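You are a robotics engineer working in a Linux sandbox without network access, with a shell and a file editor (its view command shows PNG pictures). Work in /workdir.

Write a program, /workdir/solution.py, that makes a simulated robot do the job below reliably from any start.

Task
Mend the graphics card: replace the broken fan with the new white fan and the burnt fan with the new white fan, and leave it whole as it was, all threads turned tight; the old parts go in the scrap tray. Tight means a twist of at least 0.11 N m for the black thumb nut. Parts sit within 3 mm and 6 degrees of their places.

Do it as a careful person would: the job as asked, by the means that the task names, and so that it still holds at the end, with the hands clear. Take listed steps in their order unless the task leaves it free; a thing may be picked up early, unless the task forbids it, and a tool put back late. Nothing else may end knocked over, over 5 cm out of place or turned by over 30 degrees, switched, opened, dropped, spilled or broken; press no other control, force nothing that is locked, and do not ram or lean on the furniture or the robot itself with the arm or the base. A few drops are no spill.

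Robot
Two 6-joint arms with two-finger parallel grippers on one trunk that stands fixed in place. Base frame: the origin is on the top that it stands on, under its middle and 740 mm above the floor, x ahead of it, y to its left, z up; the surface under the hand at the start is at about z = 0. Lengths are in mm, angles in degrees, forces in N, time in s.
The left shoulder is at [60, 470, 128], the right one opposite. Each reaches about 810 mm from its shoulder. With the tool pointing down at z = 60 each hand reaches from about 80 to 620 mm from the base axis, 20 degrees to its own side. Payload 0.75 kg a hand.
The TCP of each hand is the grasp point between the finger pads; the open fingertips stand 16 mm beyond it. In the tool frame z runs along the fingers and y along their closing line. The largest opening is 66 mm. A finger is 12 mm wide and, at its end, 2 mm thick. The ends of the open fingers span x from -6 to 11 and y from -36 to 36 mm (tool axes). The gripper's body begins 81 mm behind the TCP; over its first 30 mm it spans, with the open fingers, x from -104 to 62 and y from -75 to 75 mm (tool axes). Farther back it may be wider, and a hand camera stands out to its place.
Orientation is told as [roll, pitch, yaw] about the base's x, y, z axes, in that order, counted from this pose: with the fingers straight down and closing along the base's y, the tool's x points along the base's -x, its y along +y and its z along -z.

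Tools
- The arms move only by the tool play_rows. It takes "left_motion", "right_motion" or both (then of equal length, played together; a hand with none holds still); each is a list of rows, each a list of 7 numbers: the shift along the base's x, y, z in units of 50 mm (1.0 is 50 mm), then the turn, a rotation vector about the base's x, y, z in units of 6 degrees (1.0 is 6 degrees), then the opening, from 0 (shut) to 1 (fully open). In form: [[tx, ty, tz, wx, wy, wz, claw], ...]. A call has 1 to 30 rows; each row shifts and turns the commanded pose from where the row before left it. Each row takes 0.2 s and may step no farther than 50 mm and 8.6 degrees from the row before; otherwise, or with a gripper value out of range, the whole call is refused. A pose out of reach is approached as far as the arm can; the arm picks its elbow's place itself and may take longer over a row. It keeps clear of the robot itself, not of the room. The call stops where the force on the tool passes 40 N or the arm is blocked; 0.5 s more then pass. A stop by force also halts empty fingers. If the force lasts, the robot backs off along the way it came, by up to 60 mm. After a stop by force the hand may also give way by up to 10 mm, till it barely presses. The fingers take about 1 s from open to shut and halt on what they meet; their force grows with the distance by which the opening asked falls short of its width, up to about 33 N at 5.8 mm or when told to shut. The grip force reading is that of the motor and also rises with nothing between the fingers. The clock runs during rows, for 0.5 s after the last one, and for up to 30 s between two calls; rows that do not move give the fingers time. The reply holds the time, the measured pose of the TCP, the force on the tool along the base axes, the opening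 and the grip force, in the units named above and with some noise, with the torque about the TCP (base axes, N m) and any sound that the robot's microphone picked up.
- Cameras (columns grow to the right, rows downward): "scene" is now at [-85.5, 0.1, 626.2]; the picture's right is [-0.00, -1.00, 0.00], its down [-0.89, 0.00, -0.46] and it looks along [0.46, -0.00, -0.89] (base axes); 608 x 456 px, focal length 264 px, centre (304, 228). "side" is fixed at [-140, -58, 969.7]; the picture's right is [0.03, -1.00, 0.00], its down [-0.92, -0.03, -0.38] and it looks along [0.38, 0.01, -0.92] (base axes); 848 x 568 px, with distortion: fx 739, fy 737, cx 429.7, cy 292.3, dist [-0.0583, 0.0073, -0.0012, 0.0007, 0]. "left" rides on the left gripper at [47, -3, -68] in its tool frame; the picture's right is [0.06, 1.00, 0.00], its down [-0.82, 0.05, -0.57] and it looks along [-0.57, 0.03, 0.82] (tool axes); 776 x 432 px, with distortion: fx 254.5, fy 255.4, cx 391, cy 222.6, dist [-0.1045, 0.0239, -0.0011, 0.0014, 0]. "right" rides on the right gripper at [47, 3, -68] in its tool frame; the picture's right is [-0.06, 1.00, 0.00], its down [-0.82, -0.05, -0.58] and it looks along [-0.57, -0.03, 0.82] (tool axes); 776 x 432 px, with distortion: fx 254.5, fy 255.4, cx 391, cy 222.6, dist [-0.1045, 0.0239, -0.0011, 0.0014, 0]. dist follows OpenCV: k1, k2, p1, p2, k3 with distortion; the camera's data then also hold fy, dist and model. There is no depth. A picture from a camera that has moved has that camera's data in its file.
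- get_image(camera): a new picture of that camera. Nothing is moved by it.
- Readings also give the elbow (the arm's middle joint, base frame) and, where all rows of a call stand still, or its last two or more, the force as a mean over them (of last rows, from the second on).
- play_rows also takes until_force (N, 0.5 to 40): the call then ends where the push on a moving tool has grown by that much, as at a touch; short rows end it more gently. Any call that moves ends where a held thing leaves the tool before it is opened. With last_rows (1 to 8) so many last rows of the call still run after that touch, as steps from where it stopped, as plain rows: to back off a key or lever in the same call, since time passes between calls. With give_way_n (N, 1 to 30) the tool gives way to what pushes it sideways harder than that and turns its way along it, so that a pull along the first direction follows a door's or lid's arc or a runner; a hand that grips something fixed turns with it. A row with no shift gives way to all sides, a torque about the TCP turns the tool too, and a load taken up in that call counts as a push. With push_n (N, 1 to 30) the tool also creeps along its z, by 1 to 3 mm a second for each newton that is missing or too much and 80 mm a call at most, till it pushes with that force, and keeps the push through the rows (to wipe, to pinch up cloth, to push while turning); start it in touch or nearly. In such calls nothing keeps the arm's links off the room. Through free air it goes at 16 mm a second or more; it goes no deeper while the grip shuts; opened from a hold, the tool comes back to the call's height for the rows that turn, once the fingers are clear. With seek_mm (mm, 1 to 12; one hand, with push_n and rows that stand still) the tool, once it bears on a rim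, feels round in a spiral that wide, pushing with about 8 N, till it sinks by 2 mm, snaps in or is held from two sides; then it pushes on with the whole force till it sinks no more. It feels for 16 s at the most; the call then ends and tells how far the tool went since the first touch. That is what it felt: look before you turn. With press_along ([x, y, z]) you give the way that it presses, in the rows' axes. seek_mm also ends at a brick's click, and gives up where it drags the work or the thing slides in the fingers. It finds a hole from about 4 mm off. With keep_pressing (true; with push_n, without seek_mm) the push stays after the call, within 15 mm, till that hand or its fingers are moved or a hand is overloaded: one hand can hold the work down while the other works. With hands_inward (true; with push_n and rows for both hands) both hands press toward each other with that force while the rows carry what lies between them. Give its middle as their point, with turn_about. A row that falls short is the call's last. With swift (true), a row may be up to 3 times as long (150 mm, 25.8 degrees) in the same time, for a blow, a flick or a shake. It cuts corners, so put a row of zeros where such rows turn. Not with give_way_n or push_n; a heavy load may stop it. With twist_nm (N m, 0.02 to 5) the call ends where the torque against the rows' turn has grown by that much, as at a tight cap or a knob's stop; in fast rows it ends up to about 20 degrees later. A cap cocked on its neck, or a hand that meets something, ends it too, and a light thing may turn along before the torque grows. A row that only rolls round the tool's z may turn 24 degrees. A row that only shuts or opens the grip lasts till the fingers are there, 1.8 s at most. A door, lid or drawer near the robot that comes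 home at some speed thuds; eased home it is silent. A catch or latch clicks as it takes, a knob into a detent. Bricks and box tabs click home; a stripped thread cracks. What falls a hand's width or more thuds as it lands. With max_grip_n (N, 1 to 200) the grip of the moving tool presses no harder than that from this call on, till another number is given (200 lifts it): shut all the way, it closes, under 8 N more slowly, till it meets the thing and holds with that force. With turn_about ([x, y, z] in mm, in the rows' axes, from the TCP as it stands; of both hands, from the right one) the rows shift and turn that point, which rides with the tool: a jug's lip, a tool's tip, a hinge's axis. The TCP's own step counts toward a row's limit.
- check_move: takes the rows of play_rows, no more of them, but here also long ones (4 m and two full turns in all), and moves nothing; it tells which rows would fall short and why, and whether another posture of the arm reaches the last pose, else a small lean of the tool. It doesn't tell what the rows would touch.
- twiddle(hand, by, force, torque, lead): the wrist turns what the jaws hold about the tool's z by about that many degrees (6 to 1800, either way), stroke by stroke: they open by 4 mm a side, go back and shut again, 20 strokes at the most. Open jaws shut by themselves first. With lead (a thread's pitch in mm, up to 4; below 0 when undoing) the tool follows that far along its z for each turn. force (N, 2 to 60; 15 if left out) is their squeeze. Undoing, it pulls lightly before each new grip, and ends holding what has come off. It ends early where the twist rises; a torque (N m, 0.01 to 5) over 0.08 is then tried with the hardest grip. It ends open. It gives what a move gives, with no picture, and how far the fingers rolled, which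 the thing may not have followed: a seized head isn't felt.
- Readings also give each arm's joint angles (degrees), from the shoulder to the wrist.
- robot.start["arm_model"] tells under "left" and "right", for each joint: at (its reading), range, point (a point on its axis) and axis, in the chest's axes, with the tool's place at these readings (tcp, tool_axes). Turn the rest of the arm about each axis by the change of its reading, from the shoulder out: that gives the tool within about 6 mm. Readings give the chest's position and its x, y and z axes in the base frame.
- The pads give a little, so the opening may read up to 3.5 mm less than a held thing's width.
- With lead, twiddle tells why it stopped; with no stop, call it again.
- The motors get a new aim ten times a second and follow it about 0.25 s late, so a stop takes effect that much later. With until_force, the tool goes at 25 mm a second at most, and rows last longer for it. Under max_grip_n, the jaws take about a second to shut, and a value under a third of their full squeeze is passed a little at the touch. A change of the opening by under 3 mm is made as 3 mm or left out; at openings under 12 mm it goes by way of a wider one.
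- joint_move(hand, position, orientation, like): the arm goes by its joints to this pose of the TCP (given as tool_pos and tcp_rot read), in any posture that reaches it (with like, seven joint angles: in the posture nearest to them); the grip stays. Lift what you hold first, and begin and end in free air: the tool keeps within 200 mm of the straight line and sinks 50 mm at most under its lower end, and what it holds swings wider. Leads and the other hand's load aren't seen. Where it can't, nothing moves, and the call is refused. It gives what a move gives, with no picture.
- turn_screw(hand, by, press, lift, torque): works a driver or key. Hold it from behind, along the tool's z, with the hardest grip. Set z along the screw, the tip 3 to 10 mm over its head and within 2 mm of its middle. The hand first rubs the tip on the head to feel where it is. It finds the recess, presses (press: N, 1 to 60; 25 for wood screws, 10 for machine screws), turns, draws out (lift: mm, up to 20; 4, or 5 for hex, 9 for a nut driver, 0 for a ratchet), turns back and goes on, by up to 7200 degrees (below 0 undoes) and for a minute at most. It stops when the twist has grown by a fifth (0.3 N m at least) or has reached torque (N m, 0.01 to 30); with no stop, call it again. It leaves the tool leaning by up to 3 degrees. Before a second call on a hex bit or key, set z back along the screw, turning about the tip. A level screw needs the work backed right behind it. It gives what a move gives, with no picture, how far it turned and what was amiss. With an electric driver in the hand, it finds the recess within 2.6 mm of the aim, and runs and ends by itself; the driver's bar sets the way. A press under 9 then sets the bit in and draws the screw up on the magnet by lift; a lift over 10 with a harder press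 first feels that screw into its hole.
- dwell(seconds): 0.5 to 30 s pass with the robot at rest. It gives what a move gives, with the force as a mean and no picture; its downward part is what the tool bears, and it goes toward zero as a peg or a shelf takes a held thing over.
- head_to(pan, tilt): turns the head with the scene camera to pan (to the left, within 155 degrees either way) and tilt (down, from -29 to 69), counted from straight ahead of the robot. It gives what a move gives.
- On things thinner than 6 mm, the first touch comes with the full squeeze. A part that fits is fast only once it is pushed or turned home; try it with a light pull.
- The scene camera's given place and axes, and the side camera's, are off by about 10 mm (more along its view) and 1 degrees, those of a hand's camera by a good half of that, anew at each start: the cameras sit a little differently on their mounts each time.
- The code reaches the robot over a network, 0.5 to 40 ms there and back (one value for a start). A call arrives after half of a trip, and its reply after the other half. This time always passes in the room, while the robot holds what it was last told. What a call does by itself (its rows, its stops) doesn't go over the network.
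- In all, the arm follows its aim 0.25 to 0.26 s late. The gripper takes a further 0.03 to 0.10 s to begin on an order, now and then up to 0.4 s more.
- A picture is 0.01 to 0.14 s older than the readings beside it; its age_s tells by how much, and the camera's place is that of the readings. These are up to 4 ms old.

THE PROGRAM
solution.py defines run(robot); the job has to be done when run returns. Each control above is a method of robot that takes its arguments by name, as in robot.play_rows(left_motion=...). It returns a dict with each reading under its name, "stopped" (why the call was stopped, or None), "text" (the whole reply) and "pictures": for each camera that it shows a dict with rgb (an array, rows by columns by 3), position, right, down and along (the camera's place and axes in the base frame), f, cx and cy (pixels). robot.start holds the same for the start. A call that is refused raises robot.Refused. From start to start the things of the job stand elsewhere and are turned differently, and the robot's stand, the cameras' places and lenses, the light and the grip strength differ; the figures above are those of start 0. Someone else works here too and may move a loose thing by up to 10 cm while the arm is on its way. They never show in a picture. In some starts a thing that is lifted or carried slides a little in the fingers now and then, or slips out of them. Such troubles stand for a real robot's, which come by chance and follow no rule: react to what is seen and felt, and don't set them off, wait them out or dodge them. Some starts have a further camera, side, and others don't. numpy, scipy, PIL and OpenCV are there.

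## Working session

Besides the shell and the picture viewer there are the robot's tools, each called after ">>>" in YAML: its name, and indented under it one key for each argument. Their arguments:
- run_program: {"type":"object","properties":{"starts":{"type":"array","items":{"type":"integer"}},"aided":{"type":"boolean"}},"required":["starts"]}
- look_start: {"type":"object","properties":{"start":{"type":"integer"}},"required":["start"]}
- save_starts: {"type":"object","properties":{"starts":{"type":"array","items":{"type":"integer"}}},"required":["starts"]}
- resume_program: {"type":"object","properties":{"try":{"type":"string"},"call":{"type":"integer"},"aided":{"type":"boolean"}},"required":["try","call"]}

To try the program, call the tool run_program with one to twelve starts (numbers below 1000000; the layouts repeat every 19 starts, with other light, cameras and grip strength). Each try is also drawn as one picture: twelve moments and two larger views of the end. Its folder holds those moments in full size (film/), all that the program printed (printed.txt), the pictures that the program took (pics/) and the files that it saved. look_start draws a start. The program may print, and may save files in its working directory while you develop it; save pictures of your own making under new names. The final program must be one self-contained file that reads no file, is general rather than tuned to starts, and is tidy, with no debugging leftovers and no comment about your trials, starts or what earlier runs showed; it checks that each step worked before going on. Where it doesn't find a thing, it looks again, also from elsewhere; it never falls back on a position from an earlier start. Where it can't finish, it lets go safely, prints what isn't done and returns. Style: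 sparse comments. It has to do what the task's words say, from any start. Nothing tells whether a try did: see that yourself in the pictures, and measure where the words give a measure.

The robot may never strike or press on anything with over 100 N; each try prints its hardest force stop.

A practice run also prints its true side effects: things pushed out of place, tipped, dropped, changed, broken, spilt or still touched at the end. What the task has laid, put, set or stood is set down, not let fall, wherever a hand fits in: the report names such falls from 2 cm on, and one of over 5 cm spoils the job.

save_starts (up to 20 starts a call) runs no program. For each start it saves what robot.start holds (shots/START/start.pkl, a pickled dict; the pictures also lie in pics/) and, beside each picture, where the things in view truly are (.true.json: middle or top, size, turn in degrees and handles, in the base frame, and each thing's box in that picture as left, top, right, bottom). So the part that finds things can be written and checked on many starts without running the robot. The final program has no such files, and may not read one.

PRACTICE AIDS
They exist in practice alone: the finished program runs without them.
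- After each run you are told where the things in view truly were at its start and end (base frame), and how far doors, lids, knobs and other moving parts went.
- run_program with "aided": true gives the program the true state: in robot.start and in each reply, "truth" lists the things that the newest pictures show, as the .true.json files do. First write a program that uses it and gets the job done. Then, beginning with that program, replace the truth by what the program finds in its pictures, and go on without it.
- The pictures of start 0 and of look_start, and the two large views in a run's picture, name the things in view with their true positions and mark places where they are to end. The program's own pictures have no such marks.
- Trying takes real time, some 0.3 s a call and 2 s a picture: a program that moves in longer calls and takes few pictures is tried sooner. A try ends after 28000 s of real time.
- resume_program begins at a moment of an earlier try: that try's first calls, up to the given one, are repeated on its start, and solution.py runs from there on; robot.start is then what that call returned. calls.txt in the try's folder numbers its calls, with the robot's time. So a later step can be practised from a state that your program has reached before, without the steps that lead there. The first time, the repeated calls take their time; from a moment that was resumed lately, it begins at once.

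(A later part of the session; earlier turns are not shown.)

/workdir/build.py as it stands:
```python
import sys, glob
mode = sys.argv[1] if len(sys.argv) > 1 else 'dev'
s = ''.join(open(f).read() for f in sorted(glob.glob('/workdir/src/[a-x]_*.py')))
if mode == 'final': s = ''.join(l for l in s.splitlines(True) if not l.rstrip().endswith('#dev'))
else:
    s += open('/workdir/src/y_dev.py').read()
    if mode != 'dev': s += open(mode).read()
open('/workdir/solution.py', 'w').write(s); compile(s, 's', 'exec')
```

```bash
cd /workdir; sed -n 360,720p src/e_job.py
```

```text
            self.take(arm, part, self.plan(part, self.place_of(part), self.spot_for(part, arm), [arm])[2])
        if part.overturned:
            arm = self.turn_over(arm)
        self.set_aside(arm)

    def fetch(self, part, target, arms, same_way=False, sight_target=None):
        """Picks a part up unless it is held already; returns the arm that holds it.

        A load blocks the hand's camera, so the target is sighted first and the offsets found there are kept.
        """
        if part.fallen and not part.scrap:
            self.recover(part)
        if self.holder(part):
            return self.holder(part)
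        _, arm, _ = self.plan(part, self.place_of(part), target, arms)
        if sight_target:
            sight_target(arm)
        offsets = arm.offsets
        self.come_over(arm, part)
        self.take(arm, part, self.plan(part, self.place_of(part), target, [arm], same_way)[2])
        if sight_target:
            arm.offsets = offsets
        return arm

    def fetch_home(self, part, arms):
        """Returns the arm that holds the part, and the pose to which it has to bring it."""
        arm = self.fetch(part, self.home_of(part), arms, True, lambda arm: self.sight_home(arm, part))
        return arm, self.turned_for(arm, part, inv(arm.hold), self.home_of(part))

    def put(self, arm, target):
        part = arm.held
        T = self.turned_for(arm, part, inv(arm.hold), target)
        self.use(arm).travel(up(T @ inv(arm.hold), 40))
        arm.inspect()
        arm.move(arm.above(arm.within_reach(T @ inv(arm.hold)), 10), step=12)
        arm.touch_down(25)
        dev('   put', part.name, diff(arm.carried(), T))  #dev
        if arm.carried()[2, 3] > T[2, 3] + 7 + 9 * part.scrap:
            self.spots.pop((part, arm), None)
            raise Trouble(f'something lies under the {part.name}')
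        arm.release(part.room - 4)
        part.T = flat(*part.T[:2, 3], T[2, 3], heading(part.T))
        part.fallen = part.overturned and not part.scrap
        arm.lift(20)

    def set_aside(self, arm):
        self.put(arm, self.spot_for(arm.held, arm))

    def height_over(self, arm, T):
        miss = diff(inv(T) @ arm.carried())
        dev('   over', miss)  #dev
        return miss[2]

    def wiggle_home(self, arm, seat, rim, corner):
        """Lowers a part; where it rests on the rim of its seat it is wiggled, in a widening spiral."""
        k, borne, height = 0, False, rim + 5
        for _ in range(30):
            k += borne
            aside = flat(*corner * (.8 if height < rim + .7 else -1))
            borne = arm.steer(spiral(k, .5) @ seat @ aside @ inv(arm.hold), 2. * borne)
            height = self.height_over(arm, seat)
            if borne and height < 2.2 or height < -3.5 or k > 9:
                break
        arm.inspect()
        return borne and abs(self.height_over(arm, seat)) < min(3.5, .7 * rim)

    def ease_in(self, arm, seat, rim, tilt=0):
        """With a tilt, one corner goes in first and guides the rest."""
        corner = np.sign(arm.outward(seat) @ seat[:3, :2]) * bool(tilt)
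        entry = seat @ twist([*-corner, rim - 1, -tilt * corner[1], tilt * corner[0], 0])
        arm.travel(up(entry @ inv(arm.hold), 17))
        arm.inspect()
        arm.settle(arm.above(entry @ inv(arm.hold), 5.5), tilt=.6, yaw=.25)
        self.height_over(arm, seat)  #dev
        if not self.wiggle_home(arm, seat, rim, corner):
            arm.relax()
            arm.lift(rim + 10)
            raise Trouble(f'the {arm.held.name} does not go into its place')

    # The nuts

    def on_nut(self, arm, nut):
        return down(apply(self.home_of(nut), [0, 0, 12.5 + TIP]), heading(arm.at()))

    def reach_nut(self, arm, nut, angle):
        self.sight_home(arm, nut)
        arm.move(up(self.on_nut(arm, nut), 20), opening=.45)
        arm.roll_to(angle)
        arm.settle(arm.above(self.on_nut(arm, nut), 12), side=1, height=2)
        arm.sink(12)

    def follow_nut(self, arm, nut):
        """The shut fingers are centred on the nut, which tells where its stud is."""
        across = level(arm.at())[:3, 1]
        miss = (apply(arm.at(), [0, 0, TIP - 3]) - self.home_of(nut)[:3, 3]) @ across
        dev('   follow', round(miss, 2))  #dev
        self.card.T, arm.subject = flat(*.7 * miss * across) @ self.card.T, None

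    def pinch_nut(self, arm, nut, angle):
        if not arm.opening:
            self.follow_nut(arm, nut)
            arm.relax()
            arm.grip(.45)
        arm.roll_to(angle)
        arm.settle(self.on_nut(arm, nut))
        arm.grip(0)
        if arm.width < 10:
            nut.lose(self.home_of(nut))
        if abs(arm.width + 1.5 - nut.width) > 2.5:
            raise Trouble('the fingers did not close on the thumb nut')
        self.follow_nut(arm, nut)

    def comes_off(self, arm):
        """Light pulls, for as long as the nut gives; the camera tells that the card stays behind."""
        low, gap = arm.at()[2, 3], arm.height_above(self.card)
        for _ in range(8):
            share = arm.sink(-min(5.5, .8 * arm.give()))
            dev('   pull', round(share, 2), round(arm.give(), 1), round(arm.borne))  #dev
            if share < .12 or arm.at()[2, 3] > low + 4.5:
                break
        dev('   pulled', round(arm.at()[2, 3] - low, 2), round(arm.height_above(self.card) - gap, 2))  #dev
        if arm.at()[2, 3] > low + 4.5 and arm.height_above(self.card) > gap + 2.2:
            return True
        if arm.at()[2, 3] > low + 1:
            arm.touch_down(12)
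        arm.relax()
        return False

    def unscrew(self, arm, nut):
        self.reach_nut(arm, nut, 150)
        for _ in range(14):
            self.pinch_nut(arm, nut, 150)
            hold = inv(arm.at()) @ up(self.home_of(nut), THREAD_Z - NUT_Z - .4)
            if nut.turned > 1200:
                arm.sink(-1)
            arm.roll(-300)
            nut.turned += 300
            if nut.turned > 1900 and self.comes_off(arm):
                arm.held, arm.hold, nut.seated = nut, pose(DOWN, hold[:3, 3] * [1, 0, 1]), False
                nut.T = arm.carried()
                dev('   off after', nut.turned)  #dev
                return arm.lift(15)
        raise Trouble('the thumb nut does not come off')

    def take_off_nut(self, nut):
        arm = self.arm_for(nut)
        if nut.seated:
            self.unscrew(arm, nut)
        if arm.held or nut.fallen:
            self.recover(nut)

    def start_nut(self, arm, nut):
        """Sets the nut on its stud, feeling for it in a spiral, and gives it its first turn."""
        nut.turned = 0
        self.sight_home(arm, nut)
        start = flat(*apply(self.home_of(nut), [0, 0, THREAD_Z - NUT_Z]), heading(arm.carried()))
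        arm.move(up(start @ inv(arm.hold), 14))
        arm.inspect()
        if slant(arm.hold) > 4:
            self.set_aside(arm)
            raise Trouble('the thumb nut sat askew in the fingers')
        for k in range(9):
            arm.settle(arm.above(spiral(k, .65) @ start @ inv(arm.hold), 6.5), side=.5, yaw=2)
            self.height_over(arm, start)  #dev
            arm.touch_down(14)
            if self.height_over(arm, start) < 1.8:
                self.card.T = flat(*.6 * (arm.carried() - start)[:2, 3]) @ self.card.T
                arm.roll_to(160)
                if not self.comes_off(arm):
                    arm.held, nut.seated, nut.turned = None, True, 150
                    return
            arm.lift(8)
        raise Trouble('the thumb nut does not take the thread')

    def tighten(self, arm, nut):
        """Whole strokes at first, then short steps with the twist read after each; the wrist's friction is taken off."""
        twists, firm = [], 0
        for _ in range(12):
            self.pinch_nut(arm, nut, -150)
            stroke, extra = 0, .1 * firm
            while stroke < 285:
                by = 300 if nut.turned < 1400 else 4 if extra > .08 else 10 if nut.turned > 2000 else 20
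                arm.roll(by)
                stroke, nut.turned = stroke + by, nut.turned + by
                twists.append(arm.torque)
                extra = arm.torque - min(np.median(twists), .14)
                firm = firm + 1 if extra > .12 else 0
                if extra > .07: dev('   twist', nut.turned, round(extra, 2), round(np.median(twists), 2))  #dev
                if firm > 4 or firm > 1 and extra > .2:
                    return
        raise Trouble('the thumb nut does not get tight')

    def put_on_nut(self, nut):
        arm = self.arm_for(nut)
        if nut.seated:
            self.reach_nut(arm, nut, -150)
        else:
            self.start_nut(self.fetch(nut, self.home_of(nut), [arm]), nut)
        self.tighten(arm, nut)
        arm.relax()
        arm.grip(.45)
        arm.lift(20)

    # The shroud

    def take_off_shroud(self):
        shroud = self.card.shroud
        arm = self.arm_for(shroud)
        if shroud.seated:
            self.fetch(shroud, self.spot_for(shroud, arm), [arm])
        if arm.held or shroud.fallen:
            self.recover(shroud)

    def put_on_shroud(self):
        shroud = self.card.shroud
        arm, seat = self.fetch_home(shroud, self.arms)
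        self.ease_in(arm, seat, rim=13)
        arm.release(8)
        shroud.seated = True
        arm.lift(20)

    # The fans

    def in_tray(self, fan):
        x, y, z = apply(inv(self.tray.T), fan.T[:3, 3])
        dev('   in tray', round(x, 1), round(y, 1))  #dev
        return box(x, y, 60, 30) < 0 and z < 20

    def wedged(self, fan):
        """Whether a fallen fan lies in the tray with no room for the fingers."""
        arm = self.nearest(fan.T)
        self.come_over(arm, fan)
        cost = self.plan(fan, self.place_of(fan), self.place_of(fan), [arm])[0]
        return self.in_tray(fan) and (cost > (15 if fan.fell_from < 50 else 100) or self.failures > 4)

    def bring_low(self, arm, target):
        """As soon as it is clear of the card, the held fan goes on just above the tray's rim."""
        goal = up(self.turned_for(arm, arm.held, inv(arm.hold), target), 40)
        back, entry = (arm.carried() - goal)[:2, 3], goal
        for T in (flat(*s * back) @ goal for s in np.linspace(0, 1, 40)):
            if box(*apply(inv(self.card.T), T[:3, 3])[:2], 110, 32) < 55 or apart(T, goal) > 160:
                break
            entry = T
        arm.travel(entry @ inv(arm.hold))
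        arm.inspect()
        arm.move(arm.within_reach(goal @ inv(arm.hold)))

    def scrap_fan(self, kind):
        fan, slot = self.old[kind], flat(38 * self.free_end, 0, 4)
        if self.holder(fan) or not fan.fallen or not self.wedged(fan):
            arm = self.fetch(fan, level(self.tray.T) @ slot, self.arms, sight_target=self.sight_tray)
            self.bring_low(arm, level(self.tray.T) @ slot)
            self.put(arm, level(self.tray.T) @ slot)
        self.sight_tray(next(arm for arm in self.arms if arm.busy))
        if not self.in_tray(fan):
            fan.lose(fan.T)
            raise Trouble(f'the {fan.name} is not in the scrap tray')
        self.free_end = -np.sign(apply(inv(self.tray.T), fan.T[:3, 3])[0])

    def find_spare(self, fan):
        """Of the spares, the one that lies farthest from the card."""
        left = sum(not spare.handled for spare in self.new.values())
        for turn in range(4):
            view = self.overview(self.failures + turn)
            found = self.candidates(fan, view, view.T, flat(220, 0, 4, -90), 600)
            found = [T for T in found if box(*apply(inv(self.card.T), T[:3, 3])[:2], *self.card.size[:2]) > 15]
            if found:
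                return max(found[:left], key=lambda T: apart(T, self.card.T))
        raise Trouble('no new fan is to be seen')

    def check_fan(self, arm, fan):
        x = fan.home[0, 3]
        self.sight_card(arm, x if x * self.near_end(arm) > 0 else x / 3, 125)
        fan.T = seat = self.home_of(fan)
        seen = arm.look(fan, 12)
        miss = diff(inv(seat) @ fan.T)
        dev('   fan miss', seen, miss)  #dev
        if not seen or np.hypot(*miss[:2]) > 2 or miss[2] > 2.5 or np.linalg.norm(miss[3:]) > 3:
            raise Trouble('the new fan does not lie in its seat')
        fan.home = fan.home @ twist(np.clip(miss, -.5, .5) * [1, 1, 0, 0, 0, 1])

    def fit_fan(self, kind):
        fan = self.new[kind]
        if not fan.handled:
            fan.T = self.find_spare(fan)
        arm, seat = self.fetch_home(fan, self.arms)
        self.ease_in(arm, seat, rim=4, tilt=2)
        arm.release(12)
        fan.fallen = True
        arm.lift(20)
        self.check_fan(arm, fan)
        fan.seated, fan.fallen = True, False

    # The whole job

    def back_off(self, arm, regrip):
        if not arm.held and arm.opening < .1:
            arm.grip(min(1, (arm.width + 14) / 66))
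        rise = max(TRAVEL_Z - arm.at()[2, 3], 5)
        arm.move(arm.within_reach(flat(20 * (arm.cramp(arm.at()) > 0), 0, rise) @ arm.at()), step=10)
        if arm.q[4] < 0 and slant(arm.at()) < 55:
            arm.unwind()
        if not arm.in_step:
            arm.sync()
        if arm.held and regrip:
            self.set_aside(arm)

    def attempt(self, step, *args):
        """Tries a step till it works; after every other failure a held part is set down for a new grip."""
        troubles = Trouble, self.robot.Refused, np.linalg.LinAlgError
        for self.failures in range(8):
            try:
                dev('STEP', step.__name__, *[getattr(a, 'name', a) for a in args if not isinstance(a, Arm)], 't', max(a.r['time_s'] for a in self.arms))  #dev
                dev_state(self, step.__name__, args)  #dev
                step(*args)
                return True
            except troubles as trouble:
                print(f'{step.__name__}: {trouble}')
            for arm in self.arms:
                with contextlib.suppress(*troubles):
                    if arm.busy:
                        self.back_off(arm, regrip=self.failures % 2 == 1)
        return False

    def leave(self):
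        for arm in self.arms:
            if arm.held:
                self.set_aside(arm)
        self.use(None)

    def steps(self):
        nuts = list(zip(('first', 'second'), self.card.nuts))
        yield from ((f'get the {arm.hand} arm ready', self.wake, arm) for arm in self.arms)
        yield 'find the card and the scrap tray', self.survey
        yield 'find the bad fans', self.study_card
        yield 'find room for the parts', self.make_room
        yield from ((f'take off the {which} thumb nut', self.take_off_nut, nut) for which, nut in nuts)
        yield 'take off the shroud', self.take_off_shroud
        for kind in ('broken', 'burnt'):
            yield f'put the {kind} fan in the scrap tray', self.scrap_fan, kind
            yield f'fit a new fan for the {kind} one', self.fit_fan, kind
        yield 'put the shroud back', self.put_on_shroud
        yield from ((f'screw the {which} thumb nut tight', self.put_on_nut, nut) for which, nut in nuts)

    def mend(self):
        steps = list(self.steps())
        steps = dev_skip(self, steps)  #dev
        while steps and self.attempt(*steps[0][1:]):
            steps.pop(0)
        self.attempt(self.leave)
        print('Not done: ' + '; '.join(step[0] for step in steps) if steps else 'The graphics card is mended.')


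def run(robot):
    Job(robot).mend()
```

```bash
cd /workdir; cat src/y_dev.py; echo ------; cat exp_p.py; echo ------; cat exp_s.py; echo -----; cat t11.py; echo -----; cat t13.py; echo ----; cat ed.py; echo ---; cat dr.py; echo ---; cat lg.py; echo ---; cat tw.py
```

```text
import pickle, traceback, time
np.set_printoptions(precision=2, suppress=True, linewidth=200)
LOG, STATES, COUNT, LAST = [], [], [0], {}
VERBOSE = False
import builtins
OUT = open('dev.txt', 'w')
def dev(*a): builtins.print(*a, file=OUT, flush=True)
def print(*a): builtins.print(*a); dev('PRINT', *a)
def truth_of(r):
    t = r.get('truth'); t = t['things'] if isinstance(t, dict) else t
    return t or []
def dev_reply(arm, r):
    extra = [l for l in r['text'].split('\n') if not l.startswith(('left', 'right', 'chest', 'head', 'time_s', 'stops so far'))]
    if extra: dev('   TEXT', r['time_s'], ' | '.join(extra)[:300])
    f = np.linalg.norm(r[arm.hand + '_ft_force'])
    if f > 22: dev('   FORCE', r['time_s'], r[arm.hand + '_ft_force'])
    LAST['truth'] = truth_of(r)
def dev_picture(arm, picture):
    e = dict(call=COUNT[0], pic=dict(picture), truth=LAST.get('truth'))
    if arm: e.update(h=arm.hand, q=arm.q.copy(), w=arm.width, M=arm.mount, at=arm.at(), held=arm.held and arm.held.name, hold=arm.hold, off=arm.offsets.copy())
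    LOG.append(e)
FITS = []
def dev_look(arm, thing, found, fits):
    info = sorted(FITS, key=lambda f: -f[0] * f[1])[:2]; FITS.clear()
    head = ('   look #%d %s %s' % (len(LOG) - 1, arm.hand, thing.name + ' OVER' * thing.overturned), [(round(float(s), 2), diff(inv(thing.T) @ T)[[0, 1, 2, 5]].round(0).tolist()) for s, T in found[:2]], info)
    if not fits: return dev('   NOT SEEN', *head)
    _, T, off, _ = max(fits, key=lambda r: r[0])
    LOG[-1].update(thing=thing.name, T=T, at=arm.chain.fk(arm.q + off))
    dev(*head, 'off', off.round(1), 'T', np.r_[T[:3, 3], heading(T), slant(T)].round(1))
class Counting:
    def __init__(s, robot): s._r = robot; s.start = robot.start; s.Refused = robot.Refused
    def __getattr__(s, k):
        f = getattr(s._r, k)
        def g(**kw):
            r = f(**kw); COUNT[0] += 1; return r
        return g
class P_(pickle.Pickler):
    def persistent_id(s, o):
        if isinstance(o, Counting): return 'robot'
        if isinstance(o, View): return 'view'
        if isinstance(o, type) and o.__name__ in ('Job', 'Arm', 'Chain', 'Card', 'Shroud', 'Fan', 'Nut', 'Tray'): return o.__name__
def dev_state(job, name, args):
    import io
    for a in job.arms: a.r = {k: v for k, v in a.r.items() if k != 'pictures'}
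    b = io.BytesIO(); P_(b).dump((job, name, args)); STATES.append((COUNT[0], name, b.getvalue())); dev('   call', COUNT[0])
def dev_load(robot, run_name, call):
    import io, glob
    class U(pickle.Unpickler):
        def persistent_load(s, k): return robot if k == 'robot' else None if k == 'view' else globals()[k]
    d = glob.glob('/workdir/runs/%s*' % run_name)[0]
    blob = [b for c, n, b in pickle.load(open(d + '/states.pkl', 'rb')) if c == call][-1]
    COUNT[0] = call
    job, name, args = U(io.BytesIO(blob)).load(); job.dev_start = int(d.split('start')[-1])
    return dev_upgrade(job), name, args
_run = run
def run(robot):
    robot = Counting(robot)
    try:
        if 'main' in globals(): main(robot)
        else: _run(robot)
    except Exception: print(traceback.format_exc())
    finally:
        for e in LOG: e['pic']['rgb'] = cv2.imencode('.png', np.asarray(e['pic']['rgb']))[1]
        pickle.dump(LOG, open('log.pkl', 'wb')); pickle.dump(STATES, open('states.pkl', 'wb'))
SKIP = []
def dev_skip(job, steps):
    if not SKIP: return steps
    name, args = SKIP
    return steps[[(s[1].__name__, s[2:]) for s in steps].index((name, tuple(args))):]
def dev_resume(robot, run_name, call):
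    job, name, args = dev_load(robot, run_name, call)
    SKIP[:] = name, args
    return job
def dev_here(robot):
    import glob, io
    class U(pickle.Unpickler):
        def persistent_load(s, k): return robot if k == 'robot' else None if k == 'view' else globals()[k]
    for f in sorted(glob.glob('/workdir/runs/*/states.pkl'), reverse=True):
        for c, n, b in reversed(pickle.load(open(f, 'rb'))):
            try: job, name, args = U(io.BytesIO(b)).load()
            except Exception: break
            if all(abs(np.array(a.joints) - robot.start[a.hand + '_joint angles']).max() < 2 for a in job.arms) and abs(max(a.r['time_s'] for a in job.arms) - robot.start['time_s']) < 4:
                COUNT[0] = c; dev('STATE', f, c, n); SKIP[:] = name, args; job.dev_start = int(f.split('start')[-1].split('/')[0])
                return dev_upgrade(job)
def dev_drop(arm, goal, frac, how=None):
    real = arm.robot
    class R:
        def __getattr__(s, k): return getattr(real, k)
        def play_rows(s, **kw):
            (key, rows), = kw.items()
            moving = [i for i, r in enumerate(rows) if np.hypot(*r[:2]) > .2] or [0]
            k = moving[min(len(moving) - 1, int(frac * len(moving)))]
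            rows = [r[:6] + [r[6] if i < k else 1.] for i, r in enumerate(rows)][:k + 2] + [[0] * 6 + [1.]] * 2
            arm.robot = real
            r = dict(real.play_rows(**{key: rows})); r['stopped'] = 'let go'; r[arm.hand + '_grip_width'] = 0
            return r
    arm.robot = R()
    try: (how or arm.travel)(goal)
    except Trouble as t: dev('   dropped:', t)
    arm.opening = 1.; arm.sync(); arm.grip(1)
def dev_truth(job, name, near):
    r = job.robot.get_image(camera='scene'); c = [t for t in truth_of(r) if t['name'] == name and 'centre' in t]
    if name == 'white fan': c = [t for t in c if not (t['tilt'] < 2 and abs(t['centre'][2] - 54) < 1.5)]
    return min(c, key=lambda t: np.hypot(*(np.array(t['centre'][:2]) - near[:2, 3]))) if c else None
def dev_upgrade(job):
    for a in job.arms:
        if not hasattr(a, 'card_offsets'): a.card_offsets = a.offsets
        if not hasattr(a, 'rest'): a.rest, a.usual = down([300, np.sign(a.shoulder[1]) * 440, 240]), [36., -9, 0, 80, 0, 110, 36] if a.hand == 'right' else [63., 34, 0, 41, 0, 106, 62]
    for f in job.old.values(): f.scrap = True
    if not hasattr(job, 'free_end'): job.free_end = np.sign((job.old['broken'].home - job.old['burnt'].home)[0, 3])
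    if hasattr(job, 'clear'): return job
    for t in [job.card, job.tray, *job.card.parts]: t.overturned, t.failed_grips = False, []
    for a in job.arms: a.busy = a is job.busy
    job.failures = 0; spots = job.spots
    view = View(pickle.load(open('/workdir/shots/%d/start.pkl' % job.dev_start, 'rb'))['pictures']['scene'])
    rgb, seen = view.read(inv(view.T) @ flat(*(job.card_from_head - job.card.T)[:2, 3]), *BENCH, 0)
    blue = blueness(cv2.GaussianBlur(rgb, (0, 0), .7))
    job.clear, job.taken = seen & (blue > .4 * np.percentile(blue, 70)), [(job.card, job.card.T), *spots.items()]
    job.spots = {(p, job.arm_for(p)): T for p, T in spots.items()}
    return job
------

CHANCE = dict(Fan=.7, Shroud=.7, Nut=0)
CYCLES, SEED = 2, 0
def main(robot):
    rng = np.random.default_rng(int(abs(robot.start['left_tool_pos'][0]) * 10) + SEED); real = Arm.travel; state = dict(last=None, n=0)
    def travel(arm, T, opening=None):
        part = arm.held
        if part and not state.get('in') and not part.fallen and apart(arm.at(), T) > 40 and slant(arm.at()) < 50 and rng.random() < CHANCE[type(part).__name__] * (.2 if state['last'] is part else 1):
            state['in'] = True; state['last'] = part; f = rng.uniform(0, 1)
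            try: dev_drop(arm, T, f)
            finally: state['in'] = False
            r = robot.get_image(camera='scene'); dev_picture(None, r['pictures']['scene'])
            dev('DROP #%d' % (len(LOG) - 1), part.name, round(f, 2), part.T[:2, 3].round(), [(t['name'], np.round(t['centre']).tolist(), round(t['tilt'])) for t in truth_of(r) if 'centre' in t and 'tilt' in t and np.hypot(*(np.array(t['centre'][:2]) - part.T[:2, 3])) < 200 and t['name'].split()[-1] == part.name.split()[-1] and not (t['tilt'] < 1 and abs(t['centre'][2] - 54) < 1)])
            raise Trouble('test drop')
        return real(arm, T, opening)
    Arm.travel = travel
    job = dev_here(robot) if robot.start['time_s'] > 1 else Job(robot)
    steps = [s[1:] for s in dev_skip(job, list(job.steps())) if s[1].__name__ != 'put_on_nut']
    def fan_out(kind):
        fan = job.new[kind]; state['in'] = True
        try:
            T = job.spot_for(fan, job.arms[0]); job.put(job.fetch(fan, T, job.arms[:1]), T)
        finally: state['in'] = False; state['last'] = None
    def forget(): state['last'] = None
    for k in range(CYCLES):
        kind = ('broken', 'burnt')[k % 2]
        steps += [(forget,), (job.take_off_shroud,), (fan_out, kind), (job.fit_fan, kind), (forget,), (job.put_on_shroud,)]
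    for s in steps:
        if not job.attempt(*s): builtins.print('GAVE UP', s[0].__name__); break
    job.attempt(job.leave)
def print(*a): dev('PRINT', *a)
------

def main(robot):
    job = Job(robot)
    for arm in job.arms: job.wake(arm)
    for arm in job.arms:
        job.use(arm); side = np.sign(arm.shoulder[1])
        for r in (250, 400, 520, 600, 670):
            T = arm.within_reach(down([60 + r * .27, side * (470 - r * .96), 150], -side * 74)); arm.travel(T)
            out = []
            for j in (1, 2):
                e = np.eye(6)[j]; miss = {1: [], -1: []}
                for s in (-1, 1, 1, -1, -1, 1):
                    base = arm.aim
                    for k in range(3):
                        arm.play([arm.aim + s * e * .9] * 2)
                        if k: miss[s].append((arm.aim - arm.q)[j])
                out += ['j', j, np.round(miss[1], 2), np.round(miss[-1], 2)]
            J = arm.chain.jacobian(arm.q)
            dev('FR', arm.hand, r, J[2, 1:3].round(1), *out)
-----
import sys
exec(open('/workdir/dev2.py').read())
def dev(*a): pass
FITS=[]
class R: pass
r=R(); r.start=start(205); job=Job(r); arm=job.arms[0]
def load(n, run='066_start205'):
    f=glob.glob('/workdir/runs/%s/pics/%03d_*.json'%(run,n))[0]; p=json.load(open(f)); p['rgb']=cv2.imread(f[:-4]+'png')[...,::-1]; return p
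arm.mount=camera_mount(View(load(4)),arm.given_mount,66)[0]
card=flat(224,25,0,-73)
q=arm.q
for n,(x,z) in ((412,(0,150)),(414,(0,115)),(460,(0,150)),(470,(0,150)),(477,(0,150))):
    v=View(load(n)); T=v.T@inv(arm.given_mount); q=arm.chain.ik(T,arm.q); q[5]=wrap(q[5])
    want=card@flat(x,0,0,arm.handy_yaw(card,180))@down([12,0,z])
    print(n,q,arm.chain.ik(want,q)-q)
def dev_look(arm, thing, found, fits):
    info = sorted(FITS, key=lambda f: -f[0] * f[1])[:3]; FITS.clear()
    print('   ', [(round(float(s), 2), diff(inv(thing.T) @ T)[[0, 1, 2, 5]].round(0).tolist()) for s, T in found[:3]], info, [f[2] for f in fits][:1])
def dev_picture(*a): pass
job.card.shroud.seated=False
P0=np.diag([.5,.5,.5,.5,.5,.5]+[0]*6)**2
for n,off in ((412,[.19,0,.48,1.08,-.85,-.8]),(414,[.19,0,.48,1.08,-.85,-.8]),(460,[.19,0,.48,1.08,-.85,-.8]),(460,[-2.07,.3,.11,1.08,-1.28,-1.11]),(465,[-2.07,.3,.11,1.08,-1.28,-1.11]),(470,[-2.07,.3,.11,1.08,-1.28,-1.11])):
    p=load(n); v=View(p); T=v.T@inv(arm.given_mount); q=arm.chain.ik(T,arm.q); q[5]=wrap(q[5])
    arm.q=arm.q_seen=q; arm.offsets=np.array(off); arm.P=P0; arm.subject=None; arm.snap=lambda: View(p); job.card.T=card
    print(n); print(arm.look(job.card), job.card.T[:3,3])
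print('---- sequence')
def goto(n):
    p=load(n); T=View(p).T@inv(arm.given_mount); q=arm.chain.ik(T,arm.q); q[5]=wrap(q[5]); arm.q=q; arm.snap=lambda: View(p)
arm.offsets=np.array([.19,0,.48,1.08,-.85,-.8]); arm.P=P0; arm.subject=None; job.card.T=card
sh=job.card.shroud
for n in (412,414): goto(n); print(n, arm.look(job.card), arm.offsets, job.card.T[:3,3])
sh.T=flat(35,195,0,-93)
for n in (417,419): goto(n); print(n, arm.look(sh), arm.offsets, sh.T[:3,3], heading(sh.T), slant(sh.T))
goto(436); sh.lose(arm.at()@flat(-10,0,0)); sh.T=flat(*sh.T[:2,3],0,heading(arm.at())); arm.subject=None
for n in (436,439,441): goto(n); print(n, arm.look(sh), arm.offsets, sh.T[:3,3], heading(sh.T), slant(sh.T), np.sqrt(np.diag(arm.P))[:6])
arm.subject=None
for n in (460,465,470): goto(n); print(n, arm.look(job.card), arm.offsets, job.card.T[:3,3])
-----
import sys
exec(open('/workdir/dev2.py').read())
def dev(*a): pass
FITS=[]
class R: pass
r=R(); r.start=start(209); job=Job(r); arm=job.arms[1]
def load(n, run='066_start209'):
    f=glob.glob('/workdir/runs/%s/pics/%03d_*.json'%(run,n))[0]; p=json.load(open(f)); p['rgb']=cv2.imread(f[:-4]+'png')[...,::-1]; return p
arm.mount=camera_mount(View(load(9)),arm.given_mount,66)[0]
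def dev_look(arm, thing, found, fits):
    info = sorted(FITS, key=lambda f: -f[0] * f[1]**3)[:3]; FITS.clear()
    print('   ', thing.overturned, [round(float(s), 2) for s, T in found[:3]], info, [(round(f[0],1),round(heading(f[1])),round(f[1][2,3])) for f in sorted(fits,key=lambda f:-f[0])[:3]])
def dev_picture(*a): pass
nut=job.card.nuts[1]; ims=[]
for n in (232,236,239,244,246,600,611,637):
    p=load(n); v=View(p); T=v.T@inv(arm.given_mount); q=arm.chain.ik(T,np.array(arm.usual)[JOINTS]); q[5]=wrap(q[5])
    arm.q=arm.q_seen=q; arm.offsets=np.zeros(6); arm.P=np.diag([.5]*6+[0]*6)**2; arm.subject=None; arm.snap=lambda: View(p); arm.width=31 if n>610 else 66
    nut.lose(arm.at()); t=time.time(); print(n, arm.look(nut), nut.overturned, nut.T[:3,3], round(time.time()-t,1))
    X=arm.seen(nut.T); u,w=v.project(apply(X,[0,0,9])).round().astype(int)
    im=draw(v,X,nut.edges(v,X)[0][1],scale=6); ims.append(label(gam(im[6*(w-32):6*(w+32),6*(u-32):6*(u+32)]),'%d %s'%(n,nut.overturned)))
tile(ims,4)
----
def sub(f, a, b):
    f = '/workdir/src/' + f
    s = open(f).read(); assert s.count(a) == 1, (f, a, s.count(a)); open(f, 'w').write(s.replace(a, b))
def between(f, a, b, new):
    f = '/workdir/src/' + f
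    s = open(f).read(); assert s.count(a) == 1, (a, s.count(a)); i = s.index(a); j = s.index(b, i + 1); open(f, 'w').write(s[:i] + new + s[j:])
---
import sys, glob, re
for d in sorted(glob.glob('/workdir/runs/%s' % sys.argv[1])):
    print(d.split('/')[-1]); last = None; n = 0
    for l in open(d + '/dev.txt'):
        l = l.strip()
        if l.startswith('DROP') or l.startswith('PRINT') and 'test drop' not in l or l.startswith('draw') or 'FORCE' in l or 'Traceback' in l or 'Error' in l:
            l = re.sub(r'\.0\b', '', re.sub(r' +', ' ', l))[:170]
            if l == last: n += 1; continue
            print('  ', '(x%d) ' % (n + 1) if n else '', l); last, n = l, 0
    if n: print('   (x%d)' % (n + 1))
---
import sys, re, glob
run, a, b = sys.argv[1], sys.argv[2], int(sys.argv[3])
skip = sys.argv[4].split(',') if len(sys.argv) > 4 else []
L = open(glob.glob('/workdir/runs/%s/dev.txt' % run)[0]).read().split('\n')
a, k = (a.split('@') + ['0'])[:2]
i = [i for i, l in enumerate(L) if a in l][int(k)]
for l in [l for l in L[i:] if not any(l.strip().startswith(s) for s in skip)][:b]:
    print(re.sub(r' +', ' ', l).replace('[ ', '[').replace(' ]', ']').replace('graphics card', 'card')[:200])
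---
import sys,glob,re
for d in sorted(glob.glob('/workdir/runs/%s'%sys.argv[1])):
    out=[];cur=[]
    L=open(d+'/dev.txt').read().split('\n')
    for l in L:
        if l.strip().startswith('twist'): cur.append(l.split()[1:])
        if l.startswith('STEP') and cur: out.append(cur); cur=[]
    pulls=[l.split()[1:] for l in L if l.strip().startswith('pulled') and float(l.split()[1])>1]
    print(d.split('/')[-1],' | '.join('%s fr%s: %s'%(c[-1][0],c[-1][2],' '.join(x[1][1:] for x in c[-4:])) for c in out),pulls, sum('FORCE' in l for l in L))
```

```bash
cd /workdir; python3 build.py; cat dev2.py; sed -i 's/^for n in (460,465,470): goto(n); print(n, arm.look(job.card), arm.offsets, job.card.T\[:3,3\])/for n in (460,465,470): goto(n); print(n, arm.look(job.card), arm.offsets, job.card.T[:3,3])/' t11.py; timeout 500 python3 t11.py 2>&1 | cut -c1-220
```

```text
import pickle, json, glob, time
for f in sorted(glob.glob('/workdir/src/[a-x]_*.py')): exec(compile(open(f).read(), f, 'exec'))
np.set_printoptions(precision=2,suppress=True,linewidth=200)
def start(n): return pickle.load(open(f'/workdir/shots/{n}/start.pkl','rb'))
def true(n): return json.load(open(f'/workdir/shots/{n}/pics/000_side.true.json'))['things']
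def draw(v, X, E, scale=2, col=(0,255,0), im=None):
    if im is None: im = cv2.resize(v.rgb[...,::-1].astype(np.uint8), None, fx=scale, fy=scale, interpolation=cv2.INTER_CUBIC)
    for p in (v.project(apply(X, E[:,:3]))+.5)*scale-.5:
        if abs(p).max()<5000: cv2.circle(im, tuple(int(round(x*16)) for x in p), 14, col, -1, cv2.LINE_AA, 4)
    return im

def log(run):
    d = sorted(glob.glob('/workdir/runs/%s*' % run))[-1]
    L = pickle.load(open(d + '/log.pkl', 'rb'))
    for e in L: e['pic']['rgb'] = cv2.imdecode(e['pic']['rgb'], 1)
    return L
def tile(ims, cols, name='a', w=None):
    w = w or 1552 // cols
    ims = [cv2.resize(i, (w, int(ims[0].shape[0] * w / ims[0].shape[1])), interpolation=cv2.INTER_AREA if i.shape[1] > w else cv2.INTER_CUBIC) for i in ims]
    while len(ims) % cols: ims.append(ims[0] * 0)
    cv2.imwrite('/workdir/v/%s.png' % name, np.vstack([np.hstack(ims[i:i + cols]) for i in range(0, len(ims), cols)]))
def gam(im, g=.5): return (255 * (im / 255.) ** g).astype(np.uint8)
def label(im, t):
    im = im.copy(); cv2.putText(im, str(t), (5, 22), 0, .7, (0, 255, 0), 2); return im
412 [69.48 27.46 65.45 -1.32 87.82 -2.22] [ 0.37 -0.98  1.97  1.32 -1.66 -0.97]
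414 [69.66 27.42 72.15 -1.08 80.87 -2.4 ] [ 0.19 -0.01  0.48  1.08 -0.85 -0.8 ]
460 [71.92 26.17 67.3  -1.08 87.44 -2.09] [-2.07  0.3   0.11  1.08 -1.28 -1.11]
470 [73.11 27.09 65.75 -1.06 88.53 -1.98] [-3.26 -0.62  1.67  1.06 -2.37 -1.22]
477 [71.53 25.94 67.4  -1.18 87.58 -2.37] [-1.68  0.54  0.02  1.18 -1.42 -0.83]
412
    [(0.67, [-5.0, 1.0, 0.0, 1.0])] [(112, 0.97, 0.1)] [array([ 0.19, -0.28,  0.23,  1.08, -1.07, -0.8 ])]
True [224.77  26.22  -0.  ]
414
    [(0.57, [-5.0, 2.0, 0.0, 1.0])] [(106, 0.91, 0.1)] [array([ 0.18, -0.26,  0.2 ,  1.15, -1.21, -0.8 ])]
True [225.    25.48   0.  ]
460
    [(0.62, [-5.0, 1.0, 0.0, 1.0])] [(107, 0.96, 0.2)] [array([ 0.19, -0.3 ,  0.23,  1.13, -1.06, -0.8 ])]
True [224.84  26.49  -0.  ]
460
    [(0.56, [-2.0, 20.0, 0.0, 3.0])] [(109, 0.97, 0.2)] [array([-2.07, -0.05, -0.11,  1.11, -1.31, -1.11])]
True [243.34  30.59  -0.  ]
465
    [(0.6, [-3.0, 19.0, 0.0, 3.0])] [(116, 1.0, 0.2)] [array([-2.07, -0.05, -0.12,  1.07, -1.31, -1.11])]
True [243.16  30.52  -0.  ]
470
    [(0.56, [-2.0, 19.0, 0.0, 2.0])] [(109, 0.97, 0.2)] [array([-2.07, -0.06, -0.11,  1.07, -1.29, -1.11])]
True [243.19  30.9   -0.  ]
---- sequence
    [(0.67, [-5.0, 1.0, 0.0, 1.0])] [(112, 0.97, 0.1)] [array([ 0.19, -0.28,  0.24,  1.08, -1.07, -0.8 ])]
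412 True [ 0.19 -0.28  0.24  1.08 -1.07 -0.8 ] [224.77  26.2   -0.  ]
    [(0.95, [0.0, 0.0, 0.0, 0.0])] [(105, 0.91, 0.1)] [array([ 0.22, -0.27,  0.21,  1.1 , -1.24, -0.8 ])]
414 True [ 0.22 -0.27  0.21  1.1  -1.24 -0.8 ] [225.02  25.43   0.  ]
    [(0.84, [-8.0, 16.0, 0.0, 2.0])] [(150, 1.0, 0.1)] [array([ 0.22, -0.35,  0.18,  1.03, -1.52, -0.8 ])]
417 True [ 0.22 -0.35  0.18  1.03 -1.52 -0.8 ] [ 51.   198.2    0.17] -90.27498967111106 0.05561408657771565
    [(0.61, [-2.0, -0.0, 0.0, 0.0])] [(146, 1.0, 0.1)] [array([ 0.3 , -0.27,  0.11,  1.01, -1.56, -0.82])]
419 True [ 0.3  -0.27  0.11  1.01 -1.56 -0.82] [ 51.42 197.95   0.28] -90.31853605068794 0.0768721779110636
    [(0.83, [-54.0, -18.0, 0.0, -18.0]), (0.78, [-58.0, -18.0, 12.0, -16.0])] [(119, 0.96, 0.5), (119, 0.96, 0.5), (94, 0.89, 0.8)] [array([ 0.29, -0.71, -0.03,  0.98, -1.  , -0.83])]
    [(0.83, [-54.0, -18.0, 0.0, -18.0]), (0.78, [-58.0, -18.0, 12.0, -16.0])] [(105, 0.86, 0.3), (105, 0.85, 0.5), (105, 0.85, 0.5)] [array([ 0.29, -0.71, -0.02,  0.94, -0.92, -0.83])]
436 True [ 0.28 -0.31  0.11  1.05 -1.51 -0.82] [128.05 135.24  -1.96] -97.01054179159746 10.645310372464985 [0.82 0.61 0.66 0.63 0.61 0.52]
    [(0.9, [0.0, 2.0, 0.0, 0.0])] [(137, 0.86, 0.3)] [array([-1.24, -0.04,  0.19,  0.76, -1.85, -1.1 ])]
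439 True [-1.24 -0.04  0.19  0.76 -1.85 -1.1 ] [140.85 137.77   1.15] -95.99141651105715 12.082385762944167 [0.68 0.61 0.65 0.6  0.62 0.51]
    [(0.78, [2.0, 0.0, -0.0, -2.0])] [(144, 0.85, 0.2)] [array([-1.39,  0.48,  0.09,  1.01, -1.82, -0.95])]
441 True [-1.39  0.48  0.09  1.01 -1.82 -0.95] [141.59 140.34   4.47] -95.91386401315411 13.813341323714939 [0.69 0.63 0.64 0.52 0.59 0.5 ]
    [(0.48, [1.0, 13.0, 0.0, 1.0])] [(109, 0.97, 0.2)] [array([-1.37, -0.07, -0.05,  1.09, -1.53, -0.96])]
460 True [-1.37 -0.07 -0.05  1.09 -1.53 -0.96] [238.19  27.67  -0.  ]
    [(0.96, [0.0, 0.0, 0.0, 0.0])] [(115, 0.99, 0.2)] [array([-1.37, -0.07, -0.06,  1.07, -1.49, -0.95])]
465 True [-1.37 -0.07 -0.06  1.07 -1.49 -0.95] [238.09  27.78  -0.  ]
    [(0.96, [0.0, 0.0, 0.0, 0.0])] [(108, 0.96, 0.2)] [array([-1.37, -0.09, -0.05,  1.08, -1.51, -0.98])]
470 True [-1.37 -0.09 -0.05  1.08 -1.51 -0.98] [238.06  27.95  -0.  ]
```

```bash
cd /workdir; ls runs | tail -50; diff src_062/c_things.py src/c_things.py
```

```text
051_start5
052_start3
053_start4
054_start5
055_start26
055_start27
055_start29
055_start31
055_start35
055_start36
055_start37
055_start38
056_start27
057_start39
057_start40
057_start41
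057_start42
057_start43
057_start44
057_start46
057_start47
057_start49
057_start51
057_start52
057_start53
058_start40
059_start51
060_start51
061_start0
062_start0
066_start200
066_start201
066_start202
066_start203
066_start204
066_start205
066_start206
066_start207
066_start208
066_start209
066_start210
066_start211
067_start200
067_start203
067_start205
067_start206
067_start209
069_start206
070_start203
070_start206
27c27,28
<     pad, room, shifts, leans, scrap, fell_from = 3, 14, [0], [0], False, 0
---
>     faces, attitudes, heights = (False, True), [np.eye(4)], []
>     pad, room, shifts, scrap, fell_from = 3, 14, [0], False, 0
62c63
<     shifts, leans = [0, -30, 30, -60, 60, -90, 90], [0, -20, 20]
---
>     shifts, attitudes = [0, -30, 30, -60, 60, -90, 90], [twist([0, 0, 0, lean, 0, 0]) for lean in (0, -20, 20)]
143,148c144,147
<     size, width, grip_z = (9, 9, 18), 18, 6.5
<     period, like_turn, step, pad, room = 0, 15, 1., 0, 13
<     turned = 0
<     spread, fallen_spread = (20, 20, 2, .05, .05, .05), (20, 20, 8, .05, .05, .05)
<     starts, reaches = [(0, 0), *ring(0, 4.5, n=6)[:, :2], *ring(0, 9, n=12)[:, :2]], (5, 3, 2, 2)
<     least, least_share, likeness = 18, .6, .85
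---
>     """A knurled head on a narrower neck. Half overturned, it lies on its side with the head toward x."""
>     size, width, faces = (9, 9, 18), 18, (0, .5, 1)
>     period, step, room, turned = 0, 1., 13, 0
>     reaches, least, least_share, likeness = (5, 3, 2, 2), 18, .6, .85
150a150,160
>     lying = property(lambda self: self.overturned == .5)
>     like_turn = property(lambda self: 90 if self.lying else 15)
>     pad = property(lambda self: 3 if self.overturned else 0)
>     grip_z = property(lambda self: 3.5 if self.overturned else 6.5)
>     spread = property(lambda self: (20, 20, 2, .05, .05, 20 if self.lying else .05))
>     fallen_spread = property(lambda self: (20, 20, 8, *self.spread[3:]))
>     attitudes = property(lambda self: [flat(0, 0, 0, yaw) for yaw in range(0, 360, 30 if self.lying else 360)])
> 
>     @property
>     def starts(self):
>         return [(0, 0), *ring(0, 4.5, n=6)[:, :2], *ring(0, 9, n=12)[:, :2]][:7 if self.lying else None]
156,159c166,185
<         rings = np.array([ring([0, 0, z], r) for r, z in ((8.8, 18), (8.8, 6), (7, 0))])
<         eye = inv(X)[:3, 3]
<         out = ((rings[..., :2] - eye[:2]) * rings[..., 6:8]).sum(-1) / (eye[2] - rings[..., 2])
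<         return [(-view.rgb.max(2), rings[out.argmax(0), np.arange(rings.shape[1])])]
---
>         """Those points of its rims and flanks past which the camera has a free view."""
>         body = twist([0, 0, 9, 0, 180 * self.overturned, 0]) @ flat(0, 0, -9)
>         eye, E = inv(X @ body)[:3, 3], []
>         for radius, low, high in ((7, 0, 6), (8.8, 6, 18)):
>             E += [ring([0, 0, z], radius) + np.eye(9)[8] * sign for z, sign in ((low, -1), (high, 1))]
>             aside = np.arccos(radius / max(radius, np.hypot(*eye[:2])))
>             E += [moved(flat(0, 0, 0, np.degrees(np.arctan2(eye[1], eye[0]) + angle)),
>                         line([radius, 0, low], [radius, 0, high], [1, 0, 0], 1.5)) for angle in (-aside, aside)]
>         E = np.vstack(E)
>         beside = E[:, :3] + .12 * E[:, 6:]
>         rays = (beside - eye) / np.linalg.norm(beside - eye, axis=1)[:, None]
>         x, y, z = (beside + np.arange(-20, 20, .4)[:, None, None] * rays).T
>         hidden = ((np.hypot(x, y) < np.where(z < 6, 7, 8.8)) & (abs(z - 9) < 9)).any(1)
>         return [(view.darkness, moved(body, E[~hidden]))]
> 
>     def trust(self, view, X):
>         """How dark it is just inside its outline, against just outside."""
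>         uv, across, _ = view.normals(X, self.edges(view, X)[0][1])
>         contrast = sample(view.darkness, (uv - 1.2 * across)[None]) - sample(view.darkness, (uv + 1.2 * across)[None])
>         return max(.01, np.clip(contrast, -30, 30).mean()) ** 2 / len(uv)
174c200
<     spread = (20, 20, .1, .03, .03, 10)
---
>     spread, heights = (20, 20, .1, .03, .03, 10), (-9, -6, -3, 3, 6, 9)
```

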